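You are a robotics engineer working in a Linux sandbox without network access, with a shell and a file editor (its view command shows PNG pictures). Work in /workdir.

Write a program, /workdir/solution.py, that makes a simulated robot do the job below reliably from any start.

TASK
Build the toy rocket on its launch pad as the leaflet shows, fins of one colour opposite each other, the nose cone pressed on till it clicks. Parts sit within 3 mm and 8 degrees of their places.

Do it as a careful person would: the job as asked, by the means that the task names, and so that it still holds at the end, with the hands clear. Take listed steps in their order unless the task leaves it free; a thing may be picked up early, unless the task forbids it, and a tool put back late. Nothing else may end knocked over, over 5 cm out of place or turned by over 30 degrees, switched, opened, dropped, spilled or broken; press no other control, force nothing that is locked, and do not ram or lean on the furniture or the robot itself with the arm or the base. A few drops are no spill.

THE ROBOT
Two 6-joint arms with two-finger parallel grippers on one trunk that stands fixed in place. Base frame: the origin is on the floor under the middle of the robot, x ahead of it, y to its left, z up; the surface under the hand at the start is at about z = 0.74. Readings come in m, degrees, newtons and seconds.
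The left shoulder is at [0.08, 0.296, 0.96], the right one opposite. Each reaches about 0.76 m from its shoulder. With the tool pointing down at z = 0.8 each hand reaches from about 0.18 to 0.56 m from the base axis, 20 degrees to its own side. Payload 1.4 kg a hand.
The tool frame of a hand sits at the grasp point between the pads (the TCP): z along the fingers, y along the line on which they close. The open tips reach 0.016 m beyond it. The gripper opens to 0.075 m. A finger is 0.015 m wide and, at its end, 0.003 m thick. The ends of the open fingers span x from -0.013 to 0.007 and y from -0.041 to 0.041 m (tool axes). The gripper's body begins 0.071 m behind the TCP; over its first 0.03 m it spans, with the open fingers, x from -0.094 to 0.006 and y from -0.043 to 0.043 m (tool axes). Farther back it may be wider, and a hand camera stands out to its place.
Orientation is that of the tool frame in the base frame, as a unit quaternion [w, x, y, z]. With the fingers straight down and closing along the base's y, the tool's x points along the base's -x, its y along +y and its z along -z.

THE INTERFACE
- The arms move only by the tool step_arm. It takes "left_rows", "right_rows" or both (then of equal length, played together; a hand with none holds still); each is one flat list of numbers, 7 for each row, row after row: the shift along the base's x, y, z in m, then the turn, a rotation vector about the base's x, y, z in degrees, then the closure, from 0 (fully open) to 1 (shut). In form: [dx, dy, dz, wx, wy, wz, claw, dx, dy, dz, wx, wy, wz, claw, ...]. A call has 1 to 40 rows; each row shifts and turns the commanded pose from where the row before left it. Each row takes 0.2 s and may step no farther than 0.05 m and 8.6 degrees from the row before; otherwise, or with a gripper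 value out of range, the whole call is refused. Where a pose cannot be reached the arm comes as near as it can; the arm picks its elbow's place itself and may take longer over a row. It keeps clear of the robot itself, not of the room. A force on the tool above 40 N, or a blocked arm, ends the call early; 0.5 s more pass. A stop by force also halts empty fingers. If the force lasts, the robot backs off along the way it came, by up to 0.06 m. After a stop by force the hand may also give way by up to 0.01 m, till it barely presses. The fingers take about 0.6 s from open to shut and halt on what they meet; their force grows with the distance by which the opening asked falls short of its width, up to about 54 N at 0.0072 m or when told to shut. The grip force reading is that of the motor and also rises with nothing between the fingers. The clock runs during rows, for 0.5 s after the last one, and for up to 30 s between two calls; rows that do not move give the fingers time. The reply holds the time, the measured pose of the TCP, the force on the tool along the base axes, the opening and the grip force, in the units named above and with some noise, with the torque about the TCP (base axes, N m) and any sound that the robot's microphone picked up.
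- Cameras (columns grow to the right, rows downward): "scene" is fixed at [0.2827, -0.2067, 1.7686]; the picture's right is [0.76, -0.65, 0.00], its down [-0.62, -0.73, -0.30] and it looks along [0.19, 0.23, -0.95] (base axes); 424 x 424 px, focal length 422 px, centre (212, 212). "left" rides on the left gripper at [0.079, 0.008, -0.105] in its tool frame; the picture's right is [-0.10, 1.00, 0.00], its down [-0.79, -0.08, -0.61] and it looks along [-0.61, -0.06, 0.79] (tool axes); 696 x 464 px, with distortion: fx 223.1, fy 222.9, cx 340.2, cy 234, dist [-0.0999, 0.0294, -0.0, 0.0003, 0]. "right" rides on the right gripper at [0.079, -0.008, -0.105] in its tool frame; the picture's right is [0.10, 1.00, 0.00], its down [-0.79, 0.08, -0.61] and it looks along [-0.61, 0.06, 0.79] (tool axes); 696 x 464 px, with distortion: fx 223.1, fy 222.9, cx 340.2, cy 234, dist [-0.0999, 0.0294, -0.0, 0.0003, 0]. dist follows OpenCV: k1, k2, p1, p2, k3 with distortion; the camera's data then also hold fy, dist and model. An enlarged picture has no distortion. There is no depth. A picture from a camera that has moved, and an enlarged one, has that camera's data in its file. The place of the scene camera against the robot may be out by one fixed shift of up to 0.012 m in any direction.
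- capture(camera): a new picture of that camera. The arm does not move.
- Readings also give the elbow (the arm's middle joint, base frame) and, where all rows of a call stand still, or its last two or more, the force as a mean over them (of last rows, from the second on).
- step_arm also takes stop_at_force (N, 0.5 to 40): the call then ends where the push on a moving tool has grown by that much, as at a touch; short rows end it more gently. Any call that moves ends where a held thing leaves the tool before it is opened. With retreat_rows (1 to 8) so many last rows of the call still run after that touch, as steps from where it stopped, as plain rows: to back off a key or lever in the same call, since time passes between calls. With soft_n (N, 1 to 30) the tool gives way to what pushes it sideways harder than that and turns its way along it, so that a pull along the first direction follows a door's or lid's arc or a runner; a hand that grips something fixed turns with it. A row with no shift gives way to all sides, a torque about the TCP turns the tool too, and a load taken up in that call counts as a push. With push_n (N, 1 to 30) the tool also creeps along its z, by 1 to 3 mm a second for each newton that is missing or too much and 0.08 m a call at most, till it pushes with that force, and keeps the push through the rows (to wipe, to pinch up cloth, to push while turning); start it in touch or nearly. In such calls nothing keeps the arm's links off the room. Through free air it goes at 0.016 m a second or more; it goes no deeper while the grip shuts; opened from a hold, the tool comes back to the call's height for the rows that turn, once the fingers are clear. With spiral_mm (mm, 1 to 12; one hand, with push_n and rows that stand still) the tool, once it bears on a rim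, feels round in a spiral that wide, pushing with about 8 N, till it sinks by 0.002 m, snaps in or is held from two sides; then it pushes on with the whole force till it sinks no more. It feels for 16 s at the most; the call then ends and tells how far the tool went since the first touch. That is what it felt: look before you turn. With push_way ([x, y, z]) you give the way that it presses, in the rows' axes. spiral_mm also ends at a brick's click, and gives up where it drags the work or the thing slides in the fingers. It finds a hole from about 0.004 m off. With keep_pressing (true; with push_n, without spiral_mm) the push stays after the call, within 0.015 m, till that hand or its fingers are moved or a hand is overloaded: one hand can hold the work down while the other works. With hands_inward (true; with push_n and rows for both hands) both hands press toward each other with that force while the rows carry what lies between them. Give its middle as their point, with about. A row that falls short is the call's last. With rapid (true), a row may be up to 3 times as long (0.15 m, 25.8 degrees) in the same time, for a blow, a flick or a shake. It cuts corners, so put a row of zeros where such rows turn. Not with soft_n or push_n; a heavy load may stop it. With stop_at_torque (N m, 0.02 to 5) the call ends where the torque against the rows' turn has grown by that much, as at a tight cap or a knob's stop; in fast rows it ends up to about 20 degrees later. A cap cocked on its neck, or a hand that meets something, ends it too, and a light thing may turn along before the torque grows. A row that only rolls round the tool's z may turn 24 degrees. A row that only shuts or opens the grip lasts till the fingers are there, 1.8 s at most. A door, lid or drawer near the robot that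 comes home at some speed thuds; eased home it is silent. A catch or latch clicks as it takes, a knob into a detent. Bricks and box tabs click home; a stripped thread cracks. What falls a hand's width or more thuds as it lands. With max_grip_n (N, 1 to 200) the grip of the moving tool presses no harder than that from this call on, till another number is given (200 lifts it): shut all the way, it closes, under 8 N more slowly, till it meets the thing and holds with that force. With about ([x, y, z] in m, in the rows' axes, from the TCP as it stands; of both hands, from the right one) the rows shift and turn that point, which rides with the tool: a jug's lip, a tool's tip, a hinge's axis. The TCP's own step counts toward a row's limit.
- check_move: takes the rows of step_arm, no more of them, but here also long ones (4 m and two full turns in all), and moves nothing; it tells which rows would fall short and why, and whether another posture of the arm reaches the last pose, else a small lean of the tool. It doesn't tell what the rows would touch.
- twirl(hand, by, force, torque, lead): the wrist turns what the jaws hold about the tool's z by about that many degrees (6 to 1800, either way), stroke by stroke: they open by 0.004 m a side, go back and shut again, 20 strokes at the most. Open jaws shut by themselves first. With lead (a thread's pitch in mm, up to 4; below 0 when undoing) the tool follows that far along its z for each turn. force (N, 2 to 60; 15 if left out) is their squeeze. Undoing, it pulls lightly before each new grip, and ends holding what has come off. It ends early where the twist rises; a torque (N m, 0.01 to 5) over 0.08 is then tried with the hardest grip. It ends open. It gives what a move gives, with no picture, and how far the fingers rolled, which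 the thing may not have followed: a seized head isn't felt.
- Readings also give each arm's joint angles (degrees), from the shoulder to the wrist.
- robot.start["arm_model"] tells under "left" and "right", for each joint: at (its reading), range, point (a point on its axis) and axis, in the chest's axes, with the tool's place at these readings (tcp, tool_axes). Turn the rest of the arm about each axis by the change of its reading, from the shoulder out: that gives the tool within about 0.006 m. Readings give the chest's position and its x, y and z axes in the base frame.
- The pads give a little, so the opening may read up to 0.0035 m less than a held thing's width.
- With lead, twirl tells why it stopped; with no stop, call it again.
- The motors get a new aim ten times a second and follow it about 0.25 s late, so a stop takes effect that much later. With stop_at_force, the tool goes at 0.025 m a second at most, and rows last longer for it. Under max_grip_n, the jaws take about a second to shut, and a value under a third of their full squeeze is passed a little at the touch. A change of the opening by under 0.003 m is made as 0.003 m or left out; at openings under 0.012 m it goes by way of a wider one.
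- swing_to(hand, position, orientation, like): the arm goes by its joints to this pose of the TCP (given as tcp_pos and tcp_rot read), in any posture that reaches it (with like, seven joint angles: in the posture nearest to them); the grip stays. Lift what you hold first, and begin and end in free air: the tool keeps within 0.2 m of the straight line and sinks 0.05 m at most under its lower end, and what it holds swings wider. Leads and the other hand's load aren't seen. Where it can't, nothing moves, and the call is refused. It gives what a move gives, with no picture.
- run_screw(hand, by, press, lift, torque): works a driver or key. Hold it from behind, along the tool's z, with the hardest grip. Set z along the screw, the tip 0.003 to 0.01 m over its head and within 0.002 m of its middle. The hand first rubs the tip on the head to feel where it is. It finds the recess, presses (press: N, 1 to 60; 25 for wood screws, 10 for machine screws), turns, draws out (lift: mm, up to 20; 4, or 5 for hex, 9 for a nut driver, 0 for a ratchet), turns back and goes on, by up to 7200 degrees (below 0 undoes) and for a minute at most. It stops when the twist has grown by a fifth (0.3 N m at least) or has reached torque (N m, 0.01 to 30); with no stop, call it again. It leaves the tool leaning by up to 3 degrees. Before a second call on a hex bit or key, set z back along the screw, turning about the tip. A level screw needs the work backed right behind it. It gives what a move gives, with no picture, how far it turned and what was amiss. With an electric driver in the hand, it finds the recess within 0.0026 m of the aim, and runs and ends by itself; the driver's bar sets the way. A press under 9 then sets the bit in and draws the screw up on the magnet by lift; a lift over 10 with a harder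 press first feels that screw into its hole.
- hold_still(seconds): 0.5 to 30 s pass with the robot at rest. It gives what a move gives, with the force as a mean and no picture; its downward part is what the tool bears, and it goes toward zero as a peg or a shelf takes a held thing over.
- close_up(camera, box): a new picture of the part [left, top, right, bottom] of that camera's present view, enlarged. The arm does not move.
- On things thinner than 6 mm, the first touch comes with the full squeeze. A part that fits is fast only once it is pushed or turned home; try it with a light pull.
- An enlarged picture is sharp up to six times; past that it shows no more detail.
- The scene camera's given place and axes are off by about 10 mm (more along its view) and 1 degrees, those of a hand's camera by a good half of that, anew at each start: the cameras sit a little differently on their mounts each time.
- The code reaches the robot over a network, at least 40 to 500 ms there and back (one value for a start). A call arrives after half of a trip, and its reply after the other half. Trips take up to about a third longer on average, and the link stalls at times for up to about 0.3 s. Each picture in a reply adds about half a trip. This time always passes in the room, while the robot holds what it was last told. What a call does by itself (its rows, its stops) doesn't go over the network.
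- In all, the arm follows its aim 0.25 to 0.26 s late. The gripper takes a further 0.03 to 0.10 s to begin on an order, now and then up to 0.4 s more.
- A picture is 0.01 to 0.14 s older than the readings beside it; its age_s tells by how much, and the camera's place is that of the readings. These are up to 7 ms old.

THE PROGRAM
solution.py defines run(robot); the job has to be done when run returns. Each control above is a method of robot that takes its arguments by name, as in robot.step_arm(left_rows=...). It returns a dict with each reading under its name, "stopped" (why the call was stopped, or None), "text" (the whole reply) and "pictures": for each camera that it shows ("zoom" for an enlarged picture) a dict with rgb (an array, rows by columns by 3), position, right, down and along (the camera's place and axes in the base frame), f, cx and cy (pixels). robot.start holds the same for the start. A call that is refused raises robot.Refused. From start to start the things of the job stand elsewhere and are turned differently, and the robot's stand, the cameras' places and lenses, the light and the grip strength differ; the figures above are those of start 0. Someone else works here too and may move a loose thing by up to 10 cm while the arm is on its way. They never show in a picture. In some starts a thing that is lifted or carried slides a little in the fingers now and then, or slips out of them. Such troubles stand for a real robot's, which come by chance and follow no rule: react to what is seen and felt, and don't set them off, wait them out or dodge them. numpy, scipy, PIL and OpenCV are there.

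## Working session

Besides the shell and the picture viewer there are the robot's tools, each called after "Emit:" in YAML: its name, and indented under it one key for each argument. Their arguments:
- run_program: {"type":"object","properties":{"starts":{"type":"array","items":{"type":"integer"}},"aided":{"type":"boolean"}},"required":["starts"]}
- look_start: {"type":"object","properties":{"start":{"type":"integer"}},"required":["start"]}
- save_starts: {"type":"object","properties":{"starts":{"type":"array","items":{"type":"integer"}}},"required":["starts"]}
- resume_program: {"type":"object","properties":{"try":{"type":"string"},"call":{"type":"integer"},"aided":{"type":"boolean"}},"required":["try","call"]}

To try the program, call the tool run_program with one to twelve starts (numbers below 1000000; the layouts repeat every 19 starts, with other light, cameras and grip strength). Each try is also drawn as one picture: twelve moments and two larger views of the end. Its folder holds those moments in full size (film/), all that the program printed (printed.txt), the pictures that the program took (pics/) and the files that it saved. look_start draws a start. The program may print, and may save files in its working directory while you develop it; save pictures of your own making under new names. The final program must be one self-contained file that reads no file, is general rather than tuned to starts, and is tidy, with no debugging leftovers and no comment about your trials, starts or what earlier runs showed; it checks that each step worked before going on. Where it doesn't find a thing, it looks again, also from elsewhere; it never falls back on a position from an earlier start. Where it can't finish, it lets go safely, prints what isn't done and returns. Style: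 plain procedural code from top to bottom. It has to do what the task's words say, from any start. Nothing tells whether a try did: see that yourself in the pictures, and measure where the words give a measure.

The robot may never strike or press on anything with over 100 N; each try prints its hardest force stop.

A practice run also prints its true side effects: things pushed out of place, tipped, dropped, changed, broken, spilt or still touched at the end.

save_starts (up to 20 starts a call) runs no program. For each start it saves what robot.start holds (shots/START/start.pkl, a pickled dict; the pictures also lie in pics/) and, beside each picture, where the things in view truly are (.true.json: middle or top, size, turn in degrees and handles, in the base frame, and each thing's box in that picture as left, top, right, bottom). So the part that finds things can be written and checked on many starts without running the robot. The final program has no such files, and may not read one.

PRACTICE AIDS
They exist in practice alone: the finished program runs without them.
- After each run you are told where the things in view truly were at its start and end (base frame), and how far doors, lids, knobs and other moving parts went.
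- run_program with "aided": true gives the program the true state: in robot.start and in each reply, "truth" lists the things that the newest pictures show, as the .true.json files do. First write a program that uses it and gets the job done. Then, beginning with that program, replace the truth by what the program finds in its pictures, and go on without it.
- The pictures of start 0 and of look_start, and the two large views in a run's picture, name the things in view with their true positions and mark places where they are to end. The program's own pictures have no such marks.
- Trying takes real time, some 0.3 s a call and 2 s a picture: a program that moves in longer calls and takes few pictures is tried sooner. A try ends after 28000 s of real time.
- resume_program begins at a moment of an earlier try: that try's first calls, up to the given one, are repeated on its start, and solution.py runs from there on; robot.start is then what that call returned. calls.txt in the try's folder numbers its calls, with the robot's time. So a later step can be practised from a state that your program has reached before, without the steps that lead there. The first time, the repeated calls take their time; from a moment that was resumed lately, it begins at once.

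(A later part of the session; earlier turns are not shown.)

Emit:
run_program:
  starts: [57000,57001,57002,57003,57004,57005,57006,57007,57008]

```text
start 57000: the program ran to its end; ended at 822 s after 479 calls; force stops 0; side effects: none; picture: runs/044_start57000/film.png
truly, at the start (base frame, m): launch pad middle [0.506, 0.139, 0.791], turned -101.0 degrees; fin hub middle [0.334, 0.048, 0.782], turned 176.0 degrees; yellow rocket fin middle [0.432, -0.074, 0.775], turned 178.0 degrees; blue rocket fin middle [0.431, -0.11, 0.775], turned 178.0 degrees; yellow rocket fin middle [0.43, -0.146, 0.775], turned 178.0 degrees; blue rocket fin middle [0.428, -0.182, 0.775], turned 178.0 degrees; rocket body tube middle [0.505, 0.363, 0.796], turned -22.0 degrees; nose cone middle [0.331, 0.306, 0.769], turned -128.0 degrees; green project board middle [0.426, 0.062, 0.744], turned -92.0 degrees; fin holder middle [0.429, -0.128, 0.756], turned -92.0 degrees
truly, at the end (base frame, m): launch pad middle [0.441, 0.032, 0.791], turned -120.0 degrees; fin hub middle [0.441, 0.032, 0.796], turned 42.0 degrees; yellow rocket fin middle [0.415, 0.06, 0.789], turned 132.0 degrees; blue rocket fin middle [0.469, 0.058, 0.789], turned 42.0 degrees; yellow rocket fin middle [0.467, 0.004, 0.789], turned -48.0 degrees; blue rocket fin middle [0.413, 0.006, 0.789], turned -138.0 degrees; rocket body tube middle [0.441, 0.032, 0.86], turned -62.0 degrees; nose cone middle [0.441, 0.032, 0.929], turned 135.0 degrees; fin holder middle [0.428, -0.131, 0.756], turned -92.0 degrees; green project board middle [0.426, 0.062, 0.744], turned -92.0 degrees
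Trouble: the left arm was stopped in row 7 (left hand): the held thing left the tool; the commanded pose is now the measured one
Trouble: the right arm was stopped in row 9 (right hand): the held thing left the tool; the commanded pose is now the measured one
The rocket is built.

start 57001: the program ran to its end; ended at 897 s after 469 calls; force stops 0; side effects: none; picture: runs/044_start57001/film.png
truly, at the start (base frame, m): launch pad middle [0.567, 0.044, 0.791], turned 43.0 degrees; fin hub middle [0.353, 0.014, 0.782], turned -172.0 degrees; yellow rocket fin middle [0.445, -0.087, 0.775], turned -178.0 degrees; blue rocket fin middle [0.447, -0.123, 0.775], turned -178.0 degrees; yellow rocket fin middle [0.448, -0.159, 0.775], turned -178.0 degrees; blue rocket fin middle [0.449, -0.195, 0.775], turned -178.0 degrees; rocket body tube middle [0.435, 0.268, 0.796], turned 91.0 degrees; nose cone middle [0.463, 0.199, 0.769], turned -78.0 degrees; green project board middle [0.428, 0.048, 0.744], turned -88.0 degrees; fin holder middle [0.446, -0.141, 0.756], turned -88.0 degrees
truly, at the end (base frame, m): launch pad middle [0.404, 0.036, 0.791], turned 29.0 degrees; fin hub middle [0.404, 0.036, 0.796], turned -47.0 degrees; yellow rocket fin middle [0.43, 0.008, 0.789], turned -47.0 degrees; blue rocket fin middle [0.432, 0.062, 0.789], turned 43.0 degrees; yellow rocket fin middle [0.378, 0.064, 0.789], turned 133.0 degrees; blue rocket fin middle [0.376, 0.011, 0.789], turned -137.0 degrees; rocket body tube middle [0.405, 0.036, 0.86], turned 63.0 degrees; nose cone middle [0.405, 0.036, 0.929], turned 176.0 degrees; fin holder middle [0.445, -0.14, 0.756], turned -88.0 degrees; green project board middle [0.428, 0.049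, 0.744], turned -88.0 degrees
Trouble: the pad is not where it was
The rocket is built.

start 57002: the program ran to its end; ended at 741 s after 408 calls; force stops 0; side effects: none; picture: runs/044_start57002/film.png
truly, at the start (base frame, m): launch pad middle [0.535, -0.082, 0.79], turned 103.0 degrees; fin hub middle [0.355, 0.069, 0.782], turned -153.0 degrees; yellow rocket fin middle [0.382, -0.179, 0.775], turned 179.0 degrees; blue rocket fin middle [0.382, -0.215, 0.775], turned 179.0 degrees; yellow rocket fin middle [0.381, -0.251, 0.775], turned 179.0 degrees; blue rocket fin middle [0.38, -0.287, 0.775], turned 179.0 degrees; rocket body tube middle [0.393, 0.152, 0.796], turned 149.0 degrees; nose cone middle [0.494, 0.232, 0.769], turned -176.0 degrees; fin holder middle [0.379, -0.233, 0.756], turned -91.0 degrees; green project board middle [0.373, -0.043, 0.744], turned -91.0 degrees
truly, at the end (base frame, m): launch pad middle [0.435, -0.02, 0.791], turned 117.0 degrees; fin hub middle [0.434, -0.02, 0.796], turned 127.0 degrees; yellow rocket fin middle [0.412, 0.01, 0.789], turned 127.0 degrees; blue rocket fin middle [0.465, 0.002, 0.789], turned 37.0 degrees; yellow rocket fin middle [0.457, -0.051, 0.789], turned -53.0 degrees; blue rocket fin middle [0.404, -0.043, 0.789], turned -143.0 degrees; rocket body tube middle [0.435, -0.02, 0.86], turned 134.0 degrees; nose cone middle [0.435, -0.02, 0.929], turned 148.0 degrees; fin holder middle [0.38, -0.228, 0.756], turned -90.0 degrees; green project board middle [0.373, -0.043, 0.744], turned -91.0 degrees
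The rocket is built.

start 57003: the program ran to its end; ended at 952 s after 467 calls; force stops 0; side effects: none; picture: runs/044_start57003/film.png
truly, at the start (base frame, m): launch pad middle [0.498, 0.081, 0.791], turned -169.0 degrees; fin hub middle [0.324, 0.008, 0.782], turned -105.0 degrees; yellow rocket fin middle [0.433, -0.07, 0.775], turned -177.0 degrees; blue rocket fin middle [0.435, -0.106, 0.775], turned -177.0 degrees; yellow rocket fin middle [0.437, -0.142, 0.775], turned -177.0 degrees; blue rocket fin middle [0.439, -0.178, 0.775], turned -177.0 degrees; rocket body tube middle [0.531, 0.229, 0.796], turned -167.0 degrees; nose cone middle [0.326, 0.287, 0.769], turned 157.0 degrees; green project board middle [0.413, 0.065, 0.744], turned -87.0 degrees; rocket leaflet middle [0.694, 0.007, 0.873], turned -90.0 degrees; fin holder middle [0.434, -0.124, 0.756], turned -87.0 degrees
truly, at the end (base frame, m): launch pad middle [0.443, 0.07, 0.791], turned -166.0 degrees; fin hub middle [0.443, 0.069, 0.796], turned 134.0 degrees; yellow rocket fin middle [0.417, 0.097, 0.789], turned 134.0 degrees; blue rocket fin middle [0.47, 0.096, 0.789], turned 44.0 degrees; yellow rocket fin middle [0.469, 0.042, 0.789], turned -46.0 degrees; blue rocket fin middle [0.415, 0.043, 0.789], turned -135.0 degrees; rocket body tube middle [0.443, 0.069, 0.86], turned 169.0 degrees; nose cone middle [0.443, 0.069, 0.929], turned -178.0 degrees; fin holder middle [0.435, -0.123, 0.756], turned -85.0 degrees; green project board middle [0.413, 0.065, 0.744], turned -87.0 degrees
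The rocket is built.

start 57004: the program ran to its end; ended at 892 s after 475 calls; force stops 0; side effects: none; picture: runs/044_start57004/film.png
truly, at the start (base frame, m): launch pad middle [0.483, 0.041, 0.791], turned -8.0 degrees; fin hub middle [0.335, 0.089, 0.782], turned -108.0 degrees; yellow rocket fin middle [0.359, -0.092, 0.775], turned -179.0 degrees; blue rocket fin middle [0.36, -0.128, 0.775], turned -179.0 degrees; yellow rocket fin middle [0.36, -0.164, 0.775], turned -179.0 degrees; blue rocket fin middle [0.361, -0.2, 0.775], turned -179.0 degrees; rocket body tube middle [0.378, 0.359, 0.796], turned -31.0 degrees; nose cone middle [0.477, 0.164, 0.769], turned -20.0 degrees; fin holder middle [0.358, -0.146, 0.756], turned -89.0 degrees; green project board middle [0.346, 0.044, 0.744], turned -89.0 degrees
truly, at the end (base frame, m): launch pad middle [0.43, 0.026, 0.791], turned -9.0 degrees; fin hub middle [0.431, 0.026, 0.796], turned -51.0 degrees; yellow rocket fin middle [0.455, -0.004, 0.789], turned -51.0 degrees; blue rocket fin middle [0.461, 0.05, 0.789], turned 39.0 degrees; yellow rocket fin middle [0.407, 0.055, 0.789], turned 129.0 degrees; blue rocket fin middle [0.401, 0.002, 0.789], turned -141.0 degrees; rocket body tube middle [0.432, 0.026, 0.86], turned -80.0 degrees; nose cone middle [0.432, 0.026, 0.929], turned 130.0 degrees; fin holder middle [0.358, -0.143, 0.756], turned -90.0 degrees; green project board middle [0.346, 0.044, 0.744], turned -89.0 degrees
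Trouble: the left arm was stopped in row 9 (left hand): the held thing left the tool; the commanded pose is now the measured one
The rocket is built.

start 57005: the program ran to its end; ended at 833 s after 467 calls; force stops 0; side effects: none; picture: runs/044_start57005/film.png
truly, at the start (base frame, m): launch pad middle [0.556, 0.097, 0.791], turned 170.0 degrees; fin hub middle [0.383, 0.175, 0.782], turned 36.0 degrees; yellow rocket fin middle [0.493, -0.041, 0.775], turned -178.0 degrees; blue rocket fin middle [0.494, -0.077, 0.775], turned -178.0 degrees; yellow rocket fin middle [0.496, -0.113, 0.775], turned -178.0 degrees; blue rocket fin middle [0.497, -0.149, 0.775], turned -178.0 degrees; rocket body tube middle [0.594, 0.284, 0.796], turned -5.0 degrees; nose cone middle [0.422, 0.299, 0.769], turned -84.0 degrees; green project board middle [0.476, 0.095, 0.744], turned -88.0 degrees; fin holder middle [0.493, -0.095, 0.756], turned -88.0 degrees
truly, at the end (base frame, m): launch pad middle [0.392, 0.048, 0.791], turned 154.0 degrees; fin hub middle [0.392, 0.047, 0.796], turned -44.0 degrees; yellow rocket fin middle [0.365, 0.074, 0.789], turned 136.0 degrees; blue rocket fin middle [0.418, 0.075, 0.789], turned 46.0 degrees; yellow rocket fin middle [0.419, 0.02, 0.789], turned -44.0 degrees; blue rocket fin middle [0.366, 0.02, 0.789], turned -134.0 degrees; rocket body tube middle [0.393, 0.047, 0.86], turned -44.0 degrees; nose cone middle [0.393, 0.047, 0.929], turned 168.0 degrees; green project board middle [0.476, 0.095, 0.744], turned -88.0 degrees; fin holder middle [0.493, -0.095, 0.756], turned -87.0 degrees
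Trouble: the right arm was stopped in row 9 (right hand): the held thing left the tool; the commanded pose is now the measured one
The rocket is built.

start 57006: the program ran to its end; ended at 721 s after 405 calls; force stops 0; side effects: none; picture: runs/044_start57006/film.png
truly, at the start (base frame, m): launch pad middle [0.513, 0.099, 0.791], turned -104.0 degrees; fin hub middle [0.325, 0.187, 0.782], turned -128.0 degrees; yellow rocket fin middle [0.415, -0.042, 0.775], turned 178.0 degrees; blue rocket fin middle [0.414, -0.078, 0.775], turned 178.0 degrees; yellow rocket fin middle [0.412, -0.114, 0.775], turned 178.0 degrees; blue rocket fin middle [0.411, -0.15, 0.775], turned 178.0 degrees; rocket body tube middle [0.349, 0.261, 0.796], turned 58.0 degrees; nose cone middle [0.44, 0.273, 0.769], turned -105.0 degrees; green project board middle [0.409, 0.095, 0.744], turned -92.0 degrees; fin holder middle [0.411, -0.096, 0.756], turned -92.0 degrees
truly, at the end (base frame, m): launch pad middle [0.394, 0.071, 0.791], turned -121.0 degrees; fin hub middle [0.395, 0.071, 0.796], turned 136.0 degrees; yellow rocket fin middle [0.367, 0.098, 0.789], turned 136.0 degrees; blue rocket fin middle [0.421, 0.099, 0.789], turned 46.0 degrees; yellow rocket fin middle [0.423, 0.045, 0.789], turned -43.0 degrees; blue rocket fin middle [0.369, 0.044, 0.789], turned -134.0 degrees; rocket body tube middle [0.395, 0.071, 0.86], turned 30.0 degrees; nose cone middle [0.395, 0.071, 0.929], turned 100.0 degrees; green project board middle [0.409, 0.095, 0.744], turned -92.0 degrees; fin holder middle [0.411, -0.099, 0.756], turned -92.0 degrees
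The rocket is built.

start 57007: the program ran to its end; ended at 828 s after 413 calls; force stops 0; side effects: none; picture: runs/044_start57007/film.png
truly, at the start (base frame, m): launch pad middle [0.399, 0.008, 0.791], turned -145.0 degrees; fin hub middle [0.274, -0.096, 0.782], turned -24.0 degrees; yellow rocket fin middle [0.359, -0.201, 0.775], turned -178.0 degrees; blue rocket fin middle [0.36, -0.237, 0.775], turned -178.0 degrees; yellow rocket fin middle [0.362, -0.273, 0.775], turned -178.0 degrees; blue rocket fin middle [0.363, -0.309, 0.775], turned -178.0 degrees; rocket body tube middle [0.468, 0.147, 0.796], turned 137.0 degrees; nose cone middle [0.275, 0.216, 0.769], turned 68.0 degrees; green project board middle [0.343, -0.066, 0.744], turned -88.0 degrees; fin holder middle [0.359, -0.255, 0.756], turned -88.0 degrees
truly, at the end (base frame, m): launch pad middle [0.391, 0.026, 0.791], turned -143.0 degrees; fin hub middle [0.39, 0.025, 0.796], turned 45.0 degrees; yellow rocket fin middle [0.417, -0.002, 0.789], turned -45.0 degrees; blue rocket fin middle [0.417, 0.052, 0.789], turned 45.0 degrees; yellow rocket fin middle [0.364, 0.053, 0.789], turned 135.0 degrees; blue rocket fin middle [0.363, -0.001, 0.789], turned -136.0 degrees; rocket body tube middle [0.39, 0.025, 0.86], turned 115.0 degrees; nose cone middle [0.39, 0.025, 0.929], turned 141.0 degrees; fin holder middle [0.36, -0.255, 0.756], turned -89.0 degrees; green project board middle [0.343, -0.066, 0.744], turned -88.0 degrees
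The rocket is built.

start 57008: the program ran to its end; ended at 868 s after 453 calls; force stops 0; side effects: none; picture: runs/044_start57008/film.png
truly, at the start (base frame, m): launch pad middle [0.393, 0.15, 0.791], turned -105.0 degrees; fin hub middle [0.279, 0.159, 0.782], turned -67.0 degrees; yellow rocket fin middle [0.351, -0.04, 0.775], turned -178.0 degrees; blue rocket fin middle [0.352, -0.076, 0.775], turned -178.0 degrees; yellow rocket fin middle [0.353, -0.112, 0.775], turned -178.0 degrees; blue rocket fin middle [0.354, -0.148, 0.775], turned -178.0 degrees; rocket body tube middle [0.364, 0.492, 0.761], turned -4.0 degrees; nose cone middle [0.283, -0.03, 0.769], turned 21.0 degrees; fin holder middle [0.351, -0.094, 0.756], turned -88.0 degrees; green project board middle [0.335, 0.095, 0.744], turned -88.0 degrees; rocket leaflet middle [0.729, 0.198, 0.873], turned -107.0 degrees
truly, at the end (base frame, m): launch pad middle [0.397, 0.074, 0.791], turned -119.0 degrees; fin hub middle [0.396, 0.073, 0.796], turned 138.0 degrees; yellow rocket fin middle [0.368, 0.099, 0.789], turned 138.0 degrees; blue rocket fin middle [0.422, 0.102, 0.789], turned 48.0 degrees; yellow rocket fin middle [0.424, 0.048, 0.789], turned -42.0 degrees; blue rocket fin middle [0.37, 0.045, 0.789], turned -132.0 degrees; rocket body tube middle [0.396, 0.073, 0.86], turned -168.0 degrees; nose cone middle [0.396, 0.073, 0.929], turned 65.0 degrees; fin holder middle [0.351, -0.094, 0.756], turned -87.0 degrees; green project board middle [0.335, 0.095, 0.744], turned -88.0 degrees
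The rocket is built.
```

```bash
cd /workdir && md5sum solution.py dev/final_c.py && wc -l solution.py && ls runs | tail -25
```

```text
5db79bd45283c88fc82452ab92e236b2  solution.py
5db79bd45283c88fc82452ab92e236b2  dev/final_c.py
2307 solution.py
039_start38011
040_start38012
040_start38013
040_start38014
040_start38015
040_start38016
040_start38017
040_start38018
041_start38000
041_start38004
041_start38014
042_start11
042_start15
042_start4
043_start38004
043_start38014
044_start57000
044_start57001
044_start57002
044_start57003
044_start57004
044_start57005
044_start57006
044_start57007
044_start57008
```

Emit:
run_program:
  starts: [57009,57010,57011,57012,57013,57014,57015,57016,57017,57018]

```text
start 57009: the program ran to its end; ended at 981 s after 460 calls; force stops 0; side effects: none; picture: runs/045_start57009/film.png
truly, at the start (base frame, m): launch pad middle [0.488, 0.15, 0.791], turned 74.0 degrees; fin hub middle [0.273, 0.14, 0.782], turned 32.0 degrees; yellow rocket fin middle [0.359, -0.047, 0.775], turned 180.0 degrees; blue rocket fin middle [0.359, -0.083, 0.775], turned 180.0 degrees; yellow rocket fin middle [0.359, -0.119, 0.775], turned 180.0 degrees; blue rocket fin middle [0.359, -0.155, 0.775], turned 180.0 degrees; rocket body tube middle [0.413, 0.491, 0.761], turned -3.0 degrees; nose cone middle [0.382, 0.233, 0.769], turned -55.0 degrees; fin holder middle [0.357, -0.101, 0.756], turned -90.0 degrees; green project board middle [0.347, 0.089, 0.744], turned -90.0 degrees
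truly, at the end (base frame, m): launch pad middle [0.395, 0.068, 0.791], turned 64.0 degrees; fin hub middle [0.395, 0.068, 0.796], turned -41.0 degrees; yellow rocket fin middle [0.366, 0.093, 0.789], turned 139.0 degrees; blue rocket fin middle [0.42, 0.097, 0.789], turned 49.0 degrees; yellow rocket fin middle [0.424, 0.043, 0.789], turned -41.0 degrees; blue rocket fin middle [0.37, 0.039, 0.789], turned -130.0 degrees; rocket body tube middle [0.395, 0.068, 0.86], turned 148.0 degrees; nose cone middle [0.395, 0.068, 0.929], turned -177.0 degrees; fin holder middle [0.357, -0.103, 0.756], turned -90.0 degrees; green project board middle [0.347, 0.09, 0.744], turned -90.0 degrees
The rocket is built.

start 57010: the program ran to its end; ended at 890 s after 448 calls; force stops 0; side effects: none; picture: runs/045_start57010/film.png
truly, at the start (base frame, m): launch pad middle [0.428, 0.167, 0.791], turned 128.0 degrees; fin hub middle [0.244, 0.107, 0.782], turned -68.0 degrees; yellow rocket fin middle [0.34, -0.084, 0.775], turned 177.0 degrees; blue rocket fin middle [0.338, -0.12, 0.775], turned 177.0 degrees; yellow rocket fin middle [0.336, -0.156, 0.775], turned 177.0 degrees; blue rocket fin middle [0.334, -0.192, 0.775], turned 177.0 degrees; rocket body tube middle [0.405, 0.327, 0.796], turned 119.0 degrees; nose cone middle [0.251, 0.277, 0.769], turned -9.0 degrees; fin holder middle [0.336, -0.138, 0.756], turned -93.0 degrees; green project board middle [0.337, 0.053, 0.744], turned -93.0 degrees
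truly, at the end (base frame, m): launch pad middle [0.395, 0.043, 0.791], turned 114.0 degrees; fin hub middle [0.395, 0.042, 0.796], turned -45.0 degrees; yellow rocket fin middle [0.422, 0.015, 0.789], turned -45.0 degrees; blue rocket fin middle [0.423, 0.069, 0.789], turned 45.0 degrees; yellow rocket fin middle [0.369, 0.069, 0.789], turned 135.0 degrees; blue rocket fin middle [0.368, 0.015, 0.789], turned -135.0 degrees; rocket body tube middle [0.395, 0.041, 0.86], turned 71.0 degrees; nose cone middle [0.395, 0.041, 0.929], turned 135.0 degrees; fin holder middle [0.336, -0.135, 0.756], turned -94.0 degrees; green project board middle [0.337, 0.053, 0.744], turned -93.0 degrees
Trouble: the right arm was stopped in row 7 (right hand): the held thing left the tool; the commanded pose is now the measured one
The rocket is built.

start 57011: the program ran to its end; ended at 733 s after 416 calls; force stops 0; side effects: none; picture: runs/045_start57011/film.png
truly, at the start (base frame, m): launch pad middle [0.406, 0.026, 0.791], turned 126.0 degrees; fin hub middle [0.242, 0.083, 0.782], turned -116.0 degrees; yellow rocket fin middle [0.353, -0.141, 0.775], turned 179.0 degrees; blue rocket fin middle [0.352, -0.177, 0.775], turned 179.0 degrees; yellow rocket fin middle [0.352, -0.213, 0.775], turned 179.0 degrees; blue rocket fin middle [0.351, -0.249, 0.775], turned 179.0 degrees; rocket body tube middle [0.346, 0.18, 0.796], turned 166.0 degrees; nose cone middle [0.454, 0.177, 0.769], turned 137.0 degrees; green project board middle [0.342, -0.005, 0.744], turned -91.0 degrees; fin holder middle [0.35, -0.195, 0.756], turned -91.0 degrees; rocket leaflet middle [0.674, 0.07, 0.873], turned -109.0 degrees
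truly, at the end (base frame, m): launch pad middle [0.406, 0.026, 0.791], turned 126.0 degrees; fin hub middle [0.406, 0.026, 0.796], turned 130.0 degrees; yellow rocket fin middle [0.381, 0.055, 0.789], turned 130.0 degrees; blue rocket fin middle [0.435, 0.05, 0.789], turned 40.0 degrees; yellow rocket fin middle [0.43, -0.003, 0.789], turned -50.0 degrees; blue rocket fin middle [0.376, 0.002, 0.789], turned -140.0 degrees; rocket body tube middle [0.406, 0.026, 0.86], turned 155.0 degrees; nose cone middle [0.406, 0.026, 0.929], turned 179.0 degrees; fin holder middle [0.35, -0.191, 0.756], turned -89.0 degrees; green project board middle [0.342, -0.005, 0.744], turned -91.0 degrees
The rocket is built.

start 57012: the program ran to its end; ended at 817 s after 461 calls; force stops 0; side effects: none; picture: runs/045_start57012/film.png
truly, at the start (base frame, m): launch pad middle [0.576, 0.037, 0.791], turned -13.0 degrees; fin hub middle [0.403, -0.001, 0.782], turned 102.0 degrees; yellow rocket fin middle [0.441, -0.127, 0.775], turned 179.0 degrees; blue rocket fin middle [0.44, -0.163, 0.775], turned 179.0 degrees; yellow rocket fin middle [0.439, -0.199, 0.775], turned 179.0 degrees; blue rocket fin middle [0.439, -0.235, 0.775], turned 179.0 degrees; rocket body tube middle [0.361, 0.272, 0.796], turned 116.0 degrees; nose cone middle [0.538, 0.31, 0.769], turned 72.0 degrees; green project board middle [0.433, 0.009, 0.744], turned -91.0 degrees; fin holder middle [0.438, -0.181, 0.756], turned -91.0 degrees
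truly, at the end (base frame, m): launch pad middle [0.385, 0.128, 0.791], turned -9.0 degrees; fin hub middle [0.385, 0.128, 0.796], turned 52.0 degrees; yellow rocket fin middle [0.355, 0.151, 0.789], turned 142.0 degrees; blue rocket fin middle [0.408, 0.157, 0.789], turned 52.0 degrees; yellow rocket fin middle [0.414, 0.104, 0.789], turned -38.0 degrees; blue rocket fin middle [0.361, 0.098, 0.789], turned -128.0 degrees; rocket body tube middle [0.385, 0.128, 0.86], turned 100.0 degrees; nose cone middle [0.385, 0.128, 0.929], turned 102.0 degrees; fin holder middle [0.437, -0.178, 0.756], turned -90.0 degrees
The rocket is built.

start 57013: the program ran to its end; ended at 974 s after 531 calls; force stops 0; side effects: none; picture: runs/045_start57013/film.png
truly, at the start (base frame, m): launch pad middle [0.488, -0.101, 0.791], turned 65.0 degrees; fin hub middle [0.304, 0.128, 0.782], turned -111.0 degrees; yellow rocket fin middle [0.357, -0.151, 0.775], turned -180.0 degrees; blue rocket fin middle [0.357, -0.187, 0.775], turned -180.0 degrees; yellow rocket fin middle [0.357, -0.223, 0.775], turned -180.0 degrees; blue rocket fin middle [0.357, -0.259, 0.775], turned -180.0 degrees; rocket body tube middle [0.471, 0.209, 0.796], turned -56.0 degrees; nose cone middle [0.581, 0.039, 0.76], turned -139.0 degrees; fin holder middle [0.355, -0.205, 0.756], turned -90.0 degrees; green project board middle [0.345, -0.015, 0.744], turned -90.0 degrees; rocket leaflet middle [0.716, -0.111, 0.873], turned -84.0 degrees
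truly, at the end (base frame, m): launch pad middle [0.394, 0.032, 0.791], turned 89.0 degrees; fin hub middle [0.394, 0.032, 0.796], turned -49.0 degrees; yellow rocket fin middle [0.419, 0.003, 0.789], turned -49.0 degrees; blue rocket fin middle [0.423, 0.057, 0.789], turned 41.0 degrees; yellow rocket fin middle [0.369, 0.061, 0.789], turned 131.0 degrees; blue rocket fin middle [0.366, 0.006, 0.789], turned -137.0 degrees; rocket body tube middle [0.394, 0.032, 0.86], turned -79.0 degrees; nose cone middle [0.394, 0.032, 0.929], turned 68.0 degrees; fin holder middle [0.355, -0.2, 0.756], turned -89.0 degrees; green project board middle [0.345, -0.015, 0.744], turned -90.0 degrees
The rocket is built.

start 57014: the program ran to its end; ended at 1094 s after 628 calls; force stops 0; side effects: none; picture: runs/045_start57014/film.png
truly, at the start (base frame, m): launch pad middle [0.525, 0.037, 0.791], turned -162.0 degrees; fin hub middle [0.375, 0.024, 0.782], turned 163.0 degrees; yellow rocket fin middle [0.414, -0.225, 0.775], turned -178.0 degrees; blue rocket fin middle [0.415, -0.261, 0.775], turned -178.0 degrees; yellow rocket fin middle [0.417, -0.297, 0.775], turned -178.0 degrees; blue rocket fin middle [0.418, -0.333, 0.775], turned -178.0 degrees; rocket body tube middle [0.443, 0.211, 0.796], turned -151.0 degrees; nose cone middle [0.314, 0.119, 0.769], turned 25.0 degrees; green project board middle [0.398, -0.09, 0.744], turned -88.0 degrees; fin holder middle [0.414, -0.279, 0.756], turned -88.0 degrees
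truly, at the end (base frame, m): launch pad middle [0.525, 0.037, 0.791], turned -162.0 degrees; fin hub middle [0.375, 0.024, 0.782], turned 163.0 degrees; yellow rocket fin middle [0.414, -0.225, 0.775], turned -178.0 degrees; blue rocket fin middle [0.415, -0.261, 0.775], turned -178.0 degrees; yellow rocket fin middle [0.417, -0.297, 0.775], turned -178.0 degrees; blue rocket fin middle [0.418, -0.333, 0.775], turned -178.0 degrees; rocket body tube middle [0.443, 0.211, 0.796], turned -151.0 degrees; nose cone middle [0.314, 0.119, 0.769], turned 25.0 degrees; fin holder middle [0.414, -0.279, 0.756], turned -88.0 degrees; green project board middle [0.398, -0.09, 0.744], turned -88.0 degrees
Trouble: can't find the pad
Trouble: can't find the pad
Trouble: can't find the pad
Trouble: can't find the pad
Trouble: can't find the pad
Trouble: can't find the pad
Trouble: can't find the pad
Not done: finding the parts, setting the pad down, the hub, finding the fins, the first yellow fin, the second yellow fin, the first blue fin, the second blue fin, checking the fins, the body tube, the nose cone

start 57015: the program ran to its end; ended at 792 s after 462 calls; force stops 0; side effects: none; picture: runs/045_start57015/film.png
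truly, at the start (base frame, m): launch pad middle [0.403, 0.027, 0.791], turned -134.0 degrees; fin hub middle [0.255, -0.043, 0.782], turned -78.0 degrees; yellow rocket fin middle [0.304, -0.133, 0.775], turned -178.0 degrees; blue rocket fin middle [0.305, -0.169, 0.775], turned -178.0 degrees; yellow rocket fin middle [0.306, -0.205, 0.775], turned -178.0 degrees; blue rocket fin middle [0.307, -0.241, 0.775], turned -178.0 degrees; rocket body tube middle [0.27, 0.263, 0.796], turned -142.0 degrees; nose cone middle [0.376, 0.252, 0.769], turned -149.0 degrees; fin holder middle [0.304, -0.187, 0.756], turned -88.0 degrees; green project board middle [0.289, 0.003, 0.744], turned -88.0 degrees; rocket leaflet middle [0.671, -0.03, 0.873], turned -108.0 degrees
truly, at the end (base frame, m): launch pad middle [0.369, 0.03, 0.791], turned -133.0 degrees; fin hub middle [0.369, 0.03, 0.796], turned 45.0 degrees; yellow rocket fin middle [0.396, 0.003, 0.789], turned -45.0 degrees; blue rocket fin middle [0.396, 0.057, 0.789], turned 45.0 degrees; yellow rocket fin middle [0.342, 0.057, 0.789], turned 135.0 degrees; blue rocket fin middle [0.342, 0.004, 0.789], turned -135.0 degrees; rocket body tube middle [0.369, 0.03, 0.86], turned -163.0 degrees; nose cone middle [0.369, 0.03, 0.929], turned 160.0 degrees; fin holder middle [0.304, -0.186, 0.756], turned -88.0 degrees
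The rocket is built.

start 57016: the program ran to its end; ended at 1262 s after 739 calls; force stops 0; side effects: none; picture: runs/045_start57016/film.png
truly, at the start (base frame, m): launch pad middle [0.424, 0.061, 0.791], turned 98.0 degrees; fin hub middle [0.219, 0.002, 0.782], turned 67.0 degrees; yellow rocket fin middle [0.314, -0.12, 0.775], turned 174.0 degrees; blue rocket fin middle [0.31, -0.156, 0.775], turned 174.0 degrees; yellow rocket fin middle [0.307, -0.192, 0.775], turned 174.0 degrees; blue rocket fin middle [0.303, -0.227, 0.775], turned 174.0 degrees; rocket body tube middle [0.314, 0.267, 0.796], turned 6.0 degrees; nose cone middle [0.414, 0.211, 0.769], turned 61.0 degrees; fin holder middle [0.307, -0.174, 0.756], turned -96.0 degrees; green project board middle [0.315, 0.017, 0.744], turned -96.0 degrees; rocket leaflet middle [0.675, -0.129, 0.873], turned -108.0 degrees
truly, at the end (base frame, m): launch pad middle [0.393, 0.034, 0.791], turned 102.0 degrees; fin hub middle [0.393, 0.034, 0.796], turned 135.0 degrees; yellow rocket fin middle [0.42, 0.007, 0.789], turned -45.0 degrees; blue rocket fin middle [0.421, 0.06, 0.789], turned 44.0 degrees; yellow rocket fin middle [0.367, 0.061, 0.789], turned 135.0 degrees; blue rocket fin middle [0.366, 0.007, 0.789], turned -135.0 degrees; rocket body tube middle [0.393, 0.034, 0.86], turned -25.0 degrees; nose cone middle [0.393, 0.034, 0.929], turned 136.0 degrees; fin holder middle [0.307, -0.17, 0.756], turned -96.0 degrees; green project board middle [0.315, 0.017, 0.744], turned -96.0 degrees
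Trouble: the fingers have missed the second blue fin
Trouble: the second blue fin won't go onto the hub
The rocket is built.

start 57017: the program ran to its end; ended at 776 s after 454 calls; force stops 0; side effects: none; picture: runs/045_start57017/film.png
truly, at the start (base frame, m): launch pad middle [0.559, -0.117, 0.791], turned 5.0 degrees; fin hub middle [0.429, -0.073, 0.782], turned 145.0 degrees; yellow rocket fin middle [0.416, -0.193, 0.775], turned -179.0 degrees; blue rocket fin middle [0.416, -0.229, 0.775], turned -179.0 degrees; yellow rocket fin middle [0.417, -0.265, 0.775], turned -179.0 degrees; blue rocket fin middle [0.417, -0.301, 0.775], turned -179.0 degrees; rocket body tube middle [0.496, 0.257, 0.796], turned -40.0 degrees; nose cone middle [0.387, 0.238, 0.769], turned -67.0 degrees; fin holder middle [0.415, -0.247, 0.756], turned -89.0 degrees; green project board middle [0.402, -0.057, 0.744], turned -89.0 degrees
truly, at the end (base frame, m): launch pad middle [0.381, 0.059, 0.791], turned 31.0 degrees; fin hub middle [0.382, 0.059, 0.796], turned 47.0 degrees; yellow rocket fin middle [0.354, 0.085, 0.789], turned 137.0 degrees; blue rocket fin middle [0.408, 0.086, 0.789], turned 47.0 degrees; yellow rocket fin middle [0.409, 0.033, 0.789], turned -43.0 degrees; blue rocket fin middle [0.356, 0.031, 0.789], turned -132.0 degrees; rocket body tube middle [0.381, 0.06, 0.86], turned -73.0 degrees; nose cone middle [0.381, 0.06, 0.929], turned -166.0 degrees; fin holder middle [0.414, -0.244, 0.756], turned -88.0 degrees; green project board middle [0.402, -0.057, 0.744], turned -89.0 degrees
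The rocket is built.

start 57018: the program ran to its end; ended at 856 s after 447 calls; force stops 0; side effects: none; picture: runs/045_start57018/film.png
truly, at the start (base frame, m): launch pad middle [0.496, 0.048, 0.791], turned -9.0 degrees; fin hub middle [0.263, 0.055, 0.782], turned -91.0 degrees; yellow rocket fin middle [0.361, -0.123, 0.775], turned 178.0 degrees; blue rocket fin middle [0.36, -0.159, 0.775], turned 178.0 degrees; yellow rocket fin middle [0.359, -0.195, 0.775], turned 178.0 degrees; blue rocket fin middle [0.358, -0.231, 0.775], turned 178.0 degrees; rocket body tube middle [0.378, 0.209, 0.796], turned -160.0 degrees; nose cone middle [0.318, 0.298, 0.769], turned -94.0 degrees; green project board middle [0.354, 0.013, 0.744], turned -92.0 degrees; fin holder middle [0.357, -0.177, 0.756], turned -92.0 degrees
truly, at the end (base frame, m): launch pad middle [0.399, 0.046, 0.791], turned -10.0 degrees; fin hub middle [0.399, 0.046, 0.796], turned -44.0 degrees; yellow rocket fin middle [0.426, 0.019, 0.789], turned -44.0 degrees; blue rocket fin middle [0.426, 0.073, 0.789], turned 46.0 degrees; yellow rocket fin middle [0.372, 0.073, 0.789], turned 136.0 degrees; blue rocket fin middle [0.373, 0.019, 0.789], turned -134.0 degrees; rocket body tube middle [0.399, 0.046, 0.86], turned 175.0 degrees; nose cone middle [0.399, 0.046, 0.929], turned 110.0 degrees; fin holder middle [0.358, -0.173, 0.756], turned -93.0 degrees; green project board middle [0.354, 0.013, 0.744], turned -92.0 degrees
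The rocket is built.
```

```bash
cd /workdir && ls runs/045_start57014 && ls runs/045_start57014/pics | sort -n | head -40 && ls runs/045_start57014/pics | wc -l && head -60 runs/045_start57014/calls.txt | cut -c1-200
```

```text
calls.txt
film
film.png
pics
printed.txt
solution.py
000_left.json
000_left.png
000_right.json
000_right.png
000_scene.json
000_scene.png
005_zoom.json
005_zoom.png
006_zoom.json
006_zoom.png
007_zoom.json
007_zoom.png
009_zoom.json
009_zoom.png
010_zoom.json
010_zoom.png
011_zoom.json
011_zoom.png
012_zoom.json
012_zoom.png
014_zoom.json
014_zoom.png
015_zoom.json
015_zoom.png
016_zoom.json
016_zoom.png
018_zoom.json
018_zoom.png
019_zoom.json
019_zoom.png
022_zoom.json
022_zoom.png
023_zoom.json
023_zoom.png
024_zoom.json
024_zoom.png
025_zoom.json
025_zoom.png
026_zoom.json
026_zoom.png
958
1 2.6 s step_arm
2 7.2 s step_arm
3 11.2 s step_arm
4 11.5 s close_up
5 12.0 s close_up
6 12.4 s close_up
7 13.0 s close_up
8 13.6 s close_up
9 16.2 s close_up
10 18.9 s close_up
11 21.1 s close_up
12 23.3 s close_up
13 25.5 s close_up
14 27.7 s close_up
15 29.1 s close_up
16 33.8 s step_arm
17 34.1 s close_up
18 34.6 s close_up
19 35.2 s close_up
20 37.9 s close_up
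21 40.2 s close_up
22 42.6 s close_up
23 44.9 s close_up
24 47.1 s close_up
25 48.5 s close_up
26 53.9 s step_arm
27 54.1 s close_up
28 54.6 s close_up
29 55.1 s close_up
30 57.8 s close_up
31 59.9 s close_up
32 62.1 s close_up
33 64.2 s close_up
34 66.3 s close_up
35 67.7 s close_up
36 72.6 s step_arm
37 76.6 s step_arm
38 76.9 s close_up
39 77.5 s close_up
40 77.9 s close_up
41 78.4 s close_up
42 79.0 s close_up
43 81.5 s close_up
44 87.5 s step_arm
45 87.7 s close_up
46 88.2 s close_up
47 88.7 s close_up
48 89.2 s close_up
49 91.9 s close_up
50 98.4 s step_arm
51 98.7 s close_up
52 99.2 s close_up
53 99.7 s close_up
54 100.2 s close_up
55 100.8 s close_up
56 103.4 s close_up
57 105.7 s close_up
58 107.9 s close_up
59 110.0 s close_up
60 115.6 s step_arm
```

View /workdir/runs/045_start57014/film.png

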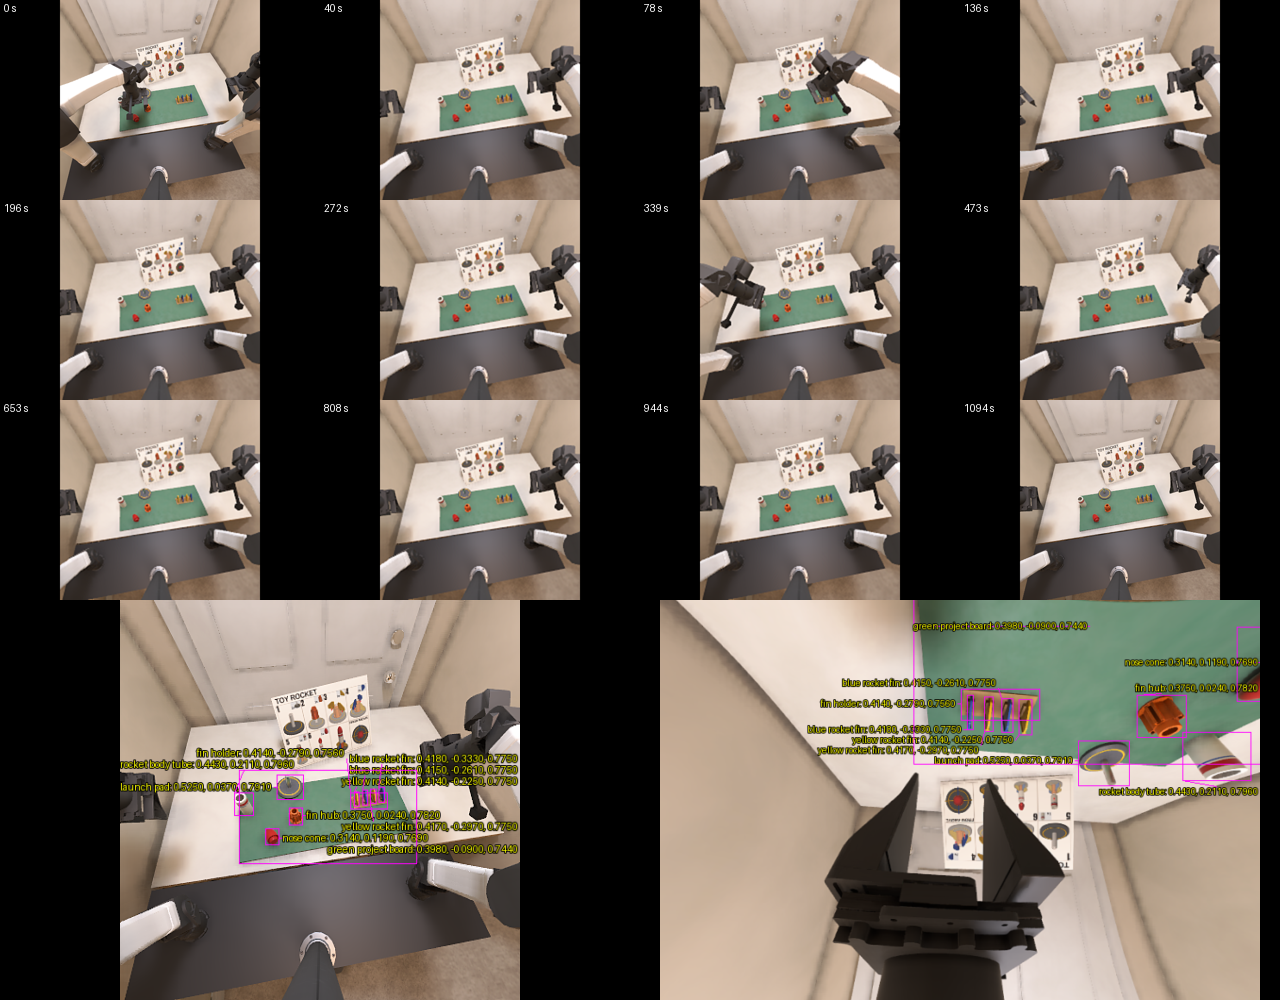

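```bash
cd /workdir && ls dev && cat dev/b.sh dev/f.sh && grep -n "^def " solution.py
```

```text
a.png
b.png
b.sh
build.py
bundle.py
c.png
cal.py
cal2.py
cal3.py
cams.pkl
cast.pkl
cast2.pkl
col.py
dbg.py
e1.py
e2.py
e3.py
e4.py
e5.py
ed.py
end.py
f.sh
f1.py
f2.py
f3.py
final_a.py
final_b.py
final_c.py
fits.pkl
g1.py
g2.py
geo.py
k1.py
keep_b
keep_c
kin.py
l.sh
l1.py
l2.py
lab.py
maprows.pkl
mont.py
o1.py
o10.py
o11.py
o12.py
o13.py
o14.py
o15.py
o16.py
o17.py
o18.py
o19.py
o2.py
o20.py
o21.py
o22.py
o23.py
o24.py
o3.py
o4.py
o5.py
o5a.txt
o5b.txt
o6.py
o7.py
o8.py
o9.py
ok.npy
old
p0_base.py
p1_vision.py
p2_arm.py
p3_room.py
p4_look.py
p5_survey.py
p6_grip.py
p7_fit.py
p8_job.py
picof.py
plot.py
q1.py
q2.py
q3.py
reach.py
routes.py
s.sh
sheet.py
sheet0.png
sheet1.png
t1.py
truths.txt
tv.py
v.py
vis.py
x1.py
x2.py
x3.py
x4.py
x5.py
x6.py
x7.py
x8.py
x9.py
x_drop.py
x_far.py
x_map.py
x_near.py
x_put.py
x_steal.py
x_sync.py
z.py
cd /workdir/dev && python3 build.py p0_base.py p1_vision.py p2_arm.py p3_room.py p4_look.py p5_survey.py "$@" dbg.py && python3 -c "
import sys;sys.path.insert(0,'/workdir');import solution" && rm -rf /workdir/__pycache__
cd /workdir/dev && python3 build.py --final p0_base.py p1_vision.py p2_arm.py p3_room.py p4_look.py p5_survey.py p6_grip.py p7_fit.py p8_job.py
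30:def unit(v):
35:def size(v):
39:def turn(vector):
44:def turn_vector(R):
48:def rx(degrees):
52:def ry(degrees):
56:def rz(degrees):
60:def turn_onto(a, b):
67:def squared_up(M):
73:def pose(R=np.eye(3), p=(0, 0, 0)):
79:def inv(T):
83:def apply(T, points):
87:def shifted(T, shift):
91:def turned(T, R, centre):
95:def gap(T, goal):
100:def heading(v):
105:def tilt(T):
110:def wrapped(angle, period=360):
114:def ramp(x, lo, hi):
123:def new_shape(paint, folds, rests, wobble=0.6, **more):
132:def add_solid(shape, corners):
139:def add_line(shape, a, b, spacing=1.6):
146:def add_circle(shape, r, z, paint=None, side=(0, 0), count=64):
153:def add_turned(shape, profile, smooth=False):
167:def block(xs, ys, zs):
172:def finished(shape):
183:def hub_shape():
210:def fin_shape(paint):
232:def pad_shape():
245:def tube_shape():
261:def cone_shape():
273:def fingers_shape(opening):
289:def holder_shape():
314:def paint_share(rgb, paint):
326:def project(view, points):
332:def ray(view, uv):
337:def blocked(solids, eye, points, far=1.0, slack=8e-5):
347:def outline(shape, eye):
366:def own_edges(view, shape, T, hiders):
383:def seen_edges(view, shape, T, hiders=()):
392:def in_picture(view, edges, T):
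398:def find_edges(view, edges, T, span, lenient):
424:def fit(views, shape, start, spread, spans=(14, 10, 7, 5, 4, 3, 3), hiders=(), lenient=False):
460:def best_fit(fits):
465:def slide_over(view, shape, T, limit, hiders=()):
489:def locate(view, shape, guesses, limit, spread, hiders=(), keep=3):
501:def refit(view, shape, T, spread, hiders, spans=(14, 10, 7, 5, 4, 3, 3)):
520:def hand_turn(yaw, lean):
525:def read_pose(reply, side):
530:def camera_pose(picture):
534:def new_arm(robot, side):
552:def chain(arm, q):
563:def solve_chain(arm, goal, q):
576:def tool_pose(arm, q=None):
581:def joints_for(arm, goal, near=None):
587:def joint_room(arm, q):
594:def read_joints(arm, reply):
603:def past_backlash(arm, read):
610:def take_reading(arm, reply):
616:def play(arm, aims, **options):
636:def pushing(arm, q, force, point=None):
643:def follow(arm, path, rest=1, free=True):
660:def eased(count):
665:def joint_line(start, end, pace=4):
669:def tool_line(arm, start, goal, pace=0.012):
680:def glide(arm, goal, pace=0.012, free=True):
688:def settle(arm, goal, within=0.0012, tries=5, free=True):
703:def aim_anew(arm):
712:def set_jaws(arm, opening, force=30):
717:def relax(arm):
725:def hand_balls(opening):
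737:def arm_balls(arm, q, opening):
745:def deck_room(balls):
750:def body_room(arm, q, opening):
756:def distance_to(thing, balls):
766:def holding(room, name):
771:def loose_things(room, but=()):
777:def rocket_parts(room):
782:def room_between(arm, balls):
790:def clearance(room, arm, q, opening=None, load=None, but=(), floor=None, alone=False):
808:def posture(arm, goal):
821:def load_of(room, arm):
825:def stopovers(arm, here, goal):
832:def travel(room, arm, goal, rather=()):
852:def side_of(arm):
857:def home_pose(arm):
861:def go_home(room, arm):
869:def bearing(arm, point):
876:def camera_of(arm, q):
881:def balanced(arm, picture, whole):
891:def photograph(arm, point=None, extent=0.14):
909:def find_fingers(arm):
921:def sighting_terms(room, shape, sighting):
940:def carry_along(room):
948:def calibrate(room):
985:def nearest_alike(shape, T, other):
991:def riders_of(room, thing):
997:def record(room, thing, view, T, score):
1014:def fingers_of(room):
1019:def hiders_of(room, name):
1029:def middle_of(thing):
1033:def is_fin(thing):
1037:def in_holder(thing):
1041:def appearance(room, name):
1047:def foot_of(shape, T):
1052:def sight(room, view, name, guess, limit=0.012):
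1067:def spot(room, arm, name, limit=0.012, beside=None):
1086:def stands_proud(room, view, name):
1094:def resting_poses(room, shape, view, uv):
1104:def blobs(room, view, paint):
1117:def on_level(view, uv, height):
1123:def covers(view, thing, uv):
1129:def laden(room, name):
1137:def borne_out(room, view, name, T):
1146:def may_rest(room, view, name, T):
1155:def find_near(room, view, shape, point, guesses=()):
1162:def believable(room, view, name, T, score, scores):
1172:def search(room, arm, names, scores):
1202:def viewing_pose(arm, point, yaw, lean, distance, above=22):
1209:def look_from(room, arm, point, yaw, lean, distance):
1226:def new_thing(shape, on=None):
1231:def new_room(robot):
1246:def lookouts(arm):
1254:def far_end(thing):
1258:def look_round(room, names, again=((), ())):
1281:def survey(room):
1301:def board_outline(room):
1315:def size_up(room, name):
1333:def find_fins(room):
1369:def backed(T, distance):
1375:def upright(point, yaw=0):
1379:def width_between(shape, grip):
1387:def opening_for(width):
1392:def strain(room, arm, goal, opening, but, floor=None):
1401:def floor_for(room, thing, T):
1406:def best_target(room, arm, name, grip, targets, bound=np.inf):
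1421:def plan_grip(room, name, grips, targets=None):
1438:def top_grips(room, name, height, leans, cost=0):
1447:def side_grips(room, name, height):
1458:def rail_grips(room):
1466:def face_grips(room):
1472:def edge_grips(room, name):
1482:def grips_for(room, name):
1498:def spun_targets(T, step=15, centre=None, lean=100):
1511:def free_place(room, name, radius, near):
1526:def handy_targets(room, name):
1559:def back_off(arm, distance):
1568:def give_way(room, arm, least, distance):
1583:def get_clear(room, arm):
1596:def close_on(room, arm, name, grip, force=30):
1625:def held_pose(arm):
1629:def carry_to(arm, T):
1634:def low_ways(arm, goal):
1644:def carry(room, arm, T):
1652:def centred(arm, shape, T):
1661:def see_held(room, arm):
1679:def held_well(room, arm):
1685:def take(room, name, plan):
1700:def target_for(room, arm, targets):
1705:def let_go(room, arm, retreat=0.05):
1719:def put_down(room, arm, targets=None):
1742:def fetch(room, name, targets):
1764:def hand_over(room, name):
1789:def fetch_fin(room, name):
1811:def sight_joint(room, arm, base, point, extent):
1840:def watch_with_other_hand(room, arm, point):
1848:def offset_from(arm, T):
1853:def rate_of(arm, joint, T):
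1859:def trim_sideways(arm, mouth, aside):
1869:def feel_in(arm, mouth, nudge):
1883:def thread(room, arm, base, mouth, pitch, short, extent, nudge):
1908:def slide_down(room, arm, base, mouth, depths):
1918:def ease_in(room, arm, base, mouth, extent):
1940:def bear_down(arm, force, rows=6):
1956:def place_pad(room, within=0.025):
1969:def destine(room, arm, base, place):
1974:def fasten(room, name):
1982:def inspect(room, name):
1998:def press_home(room, name, forces):
2014:def slot_way(room):
2019:def mount_hub(room):
2043:def slot_place(slot):
2048:def slot_of(fin):
2052:def slots_taken(room):
2057:def slot_colours(room, view, slot):
2073:def see_slots(room, arm):
2088:def look_at_slots(room):
2095:def slot_angle(room, slot):
2100:def slot_for(room, name):
2107:def plan_turn(room, angle, arms):
2124:def present_slot(room, name):
2146:def mount_fin(room, name):
2163:def fins_out(room):
2167:def check_fins(room):
2174:def mount_tube(room):
2190:def clicked(room):
2194:def forget_clicks(room):
2199:def mount_cone(room):
2216:def press_cone(room):
2239:def free_hands(room):
2264:def look_again(room):
2273:def attempt(room, step, *arguments):
2287:def clear_hands(room):
2298:def run(robot):
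```

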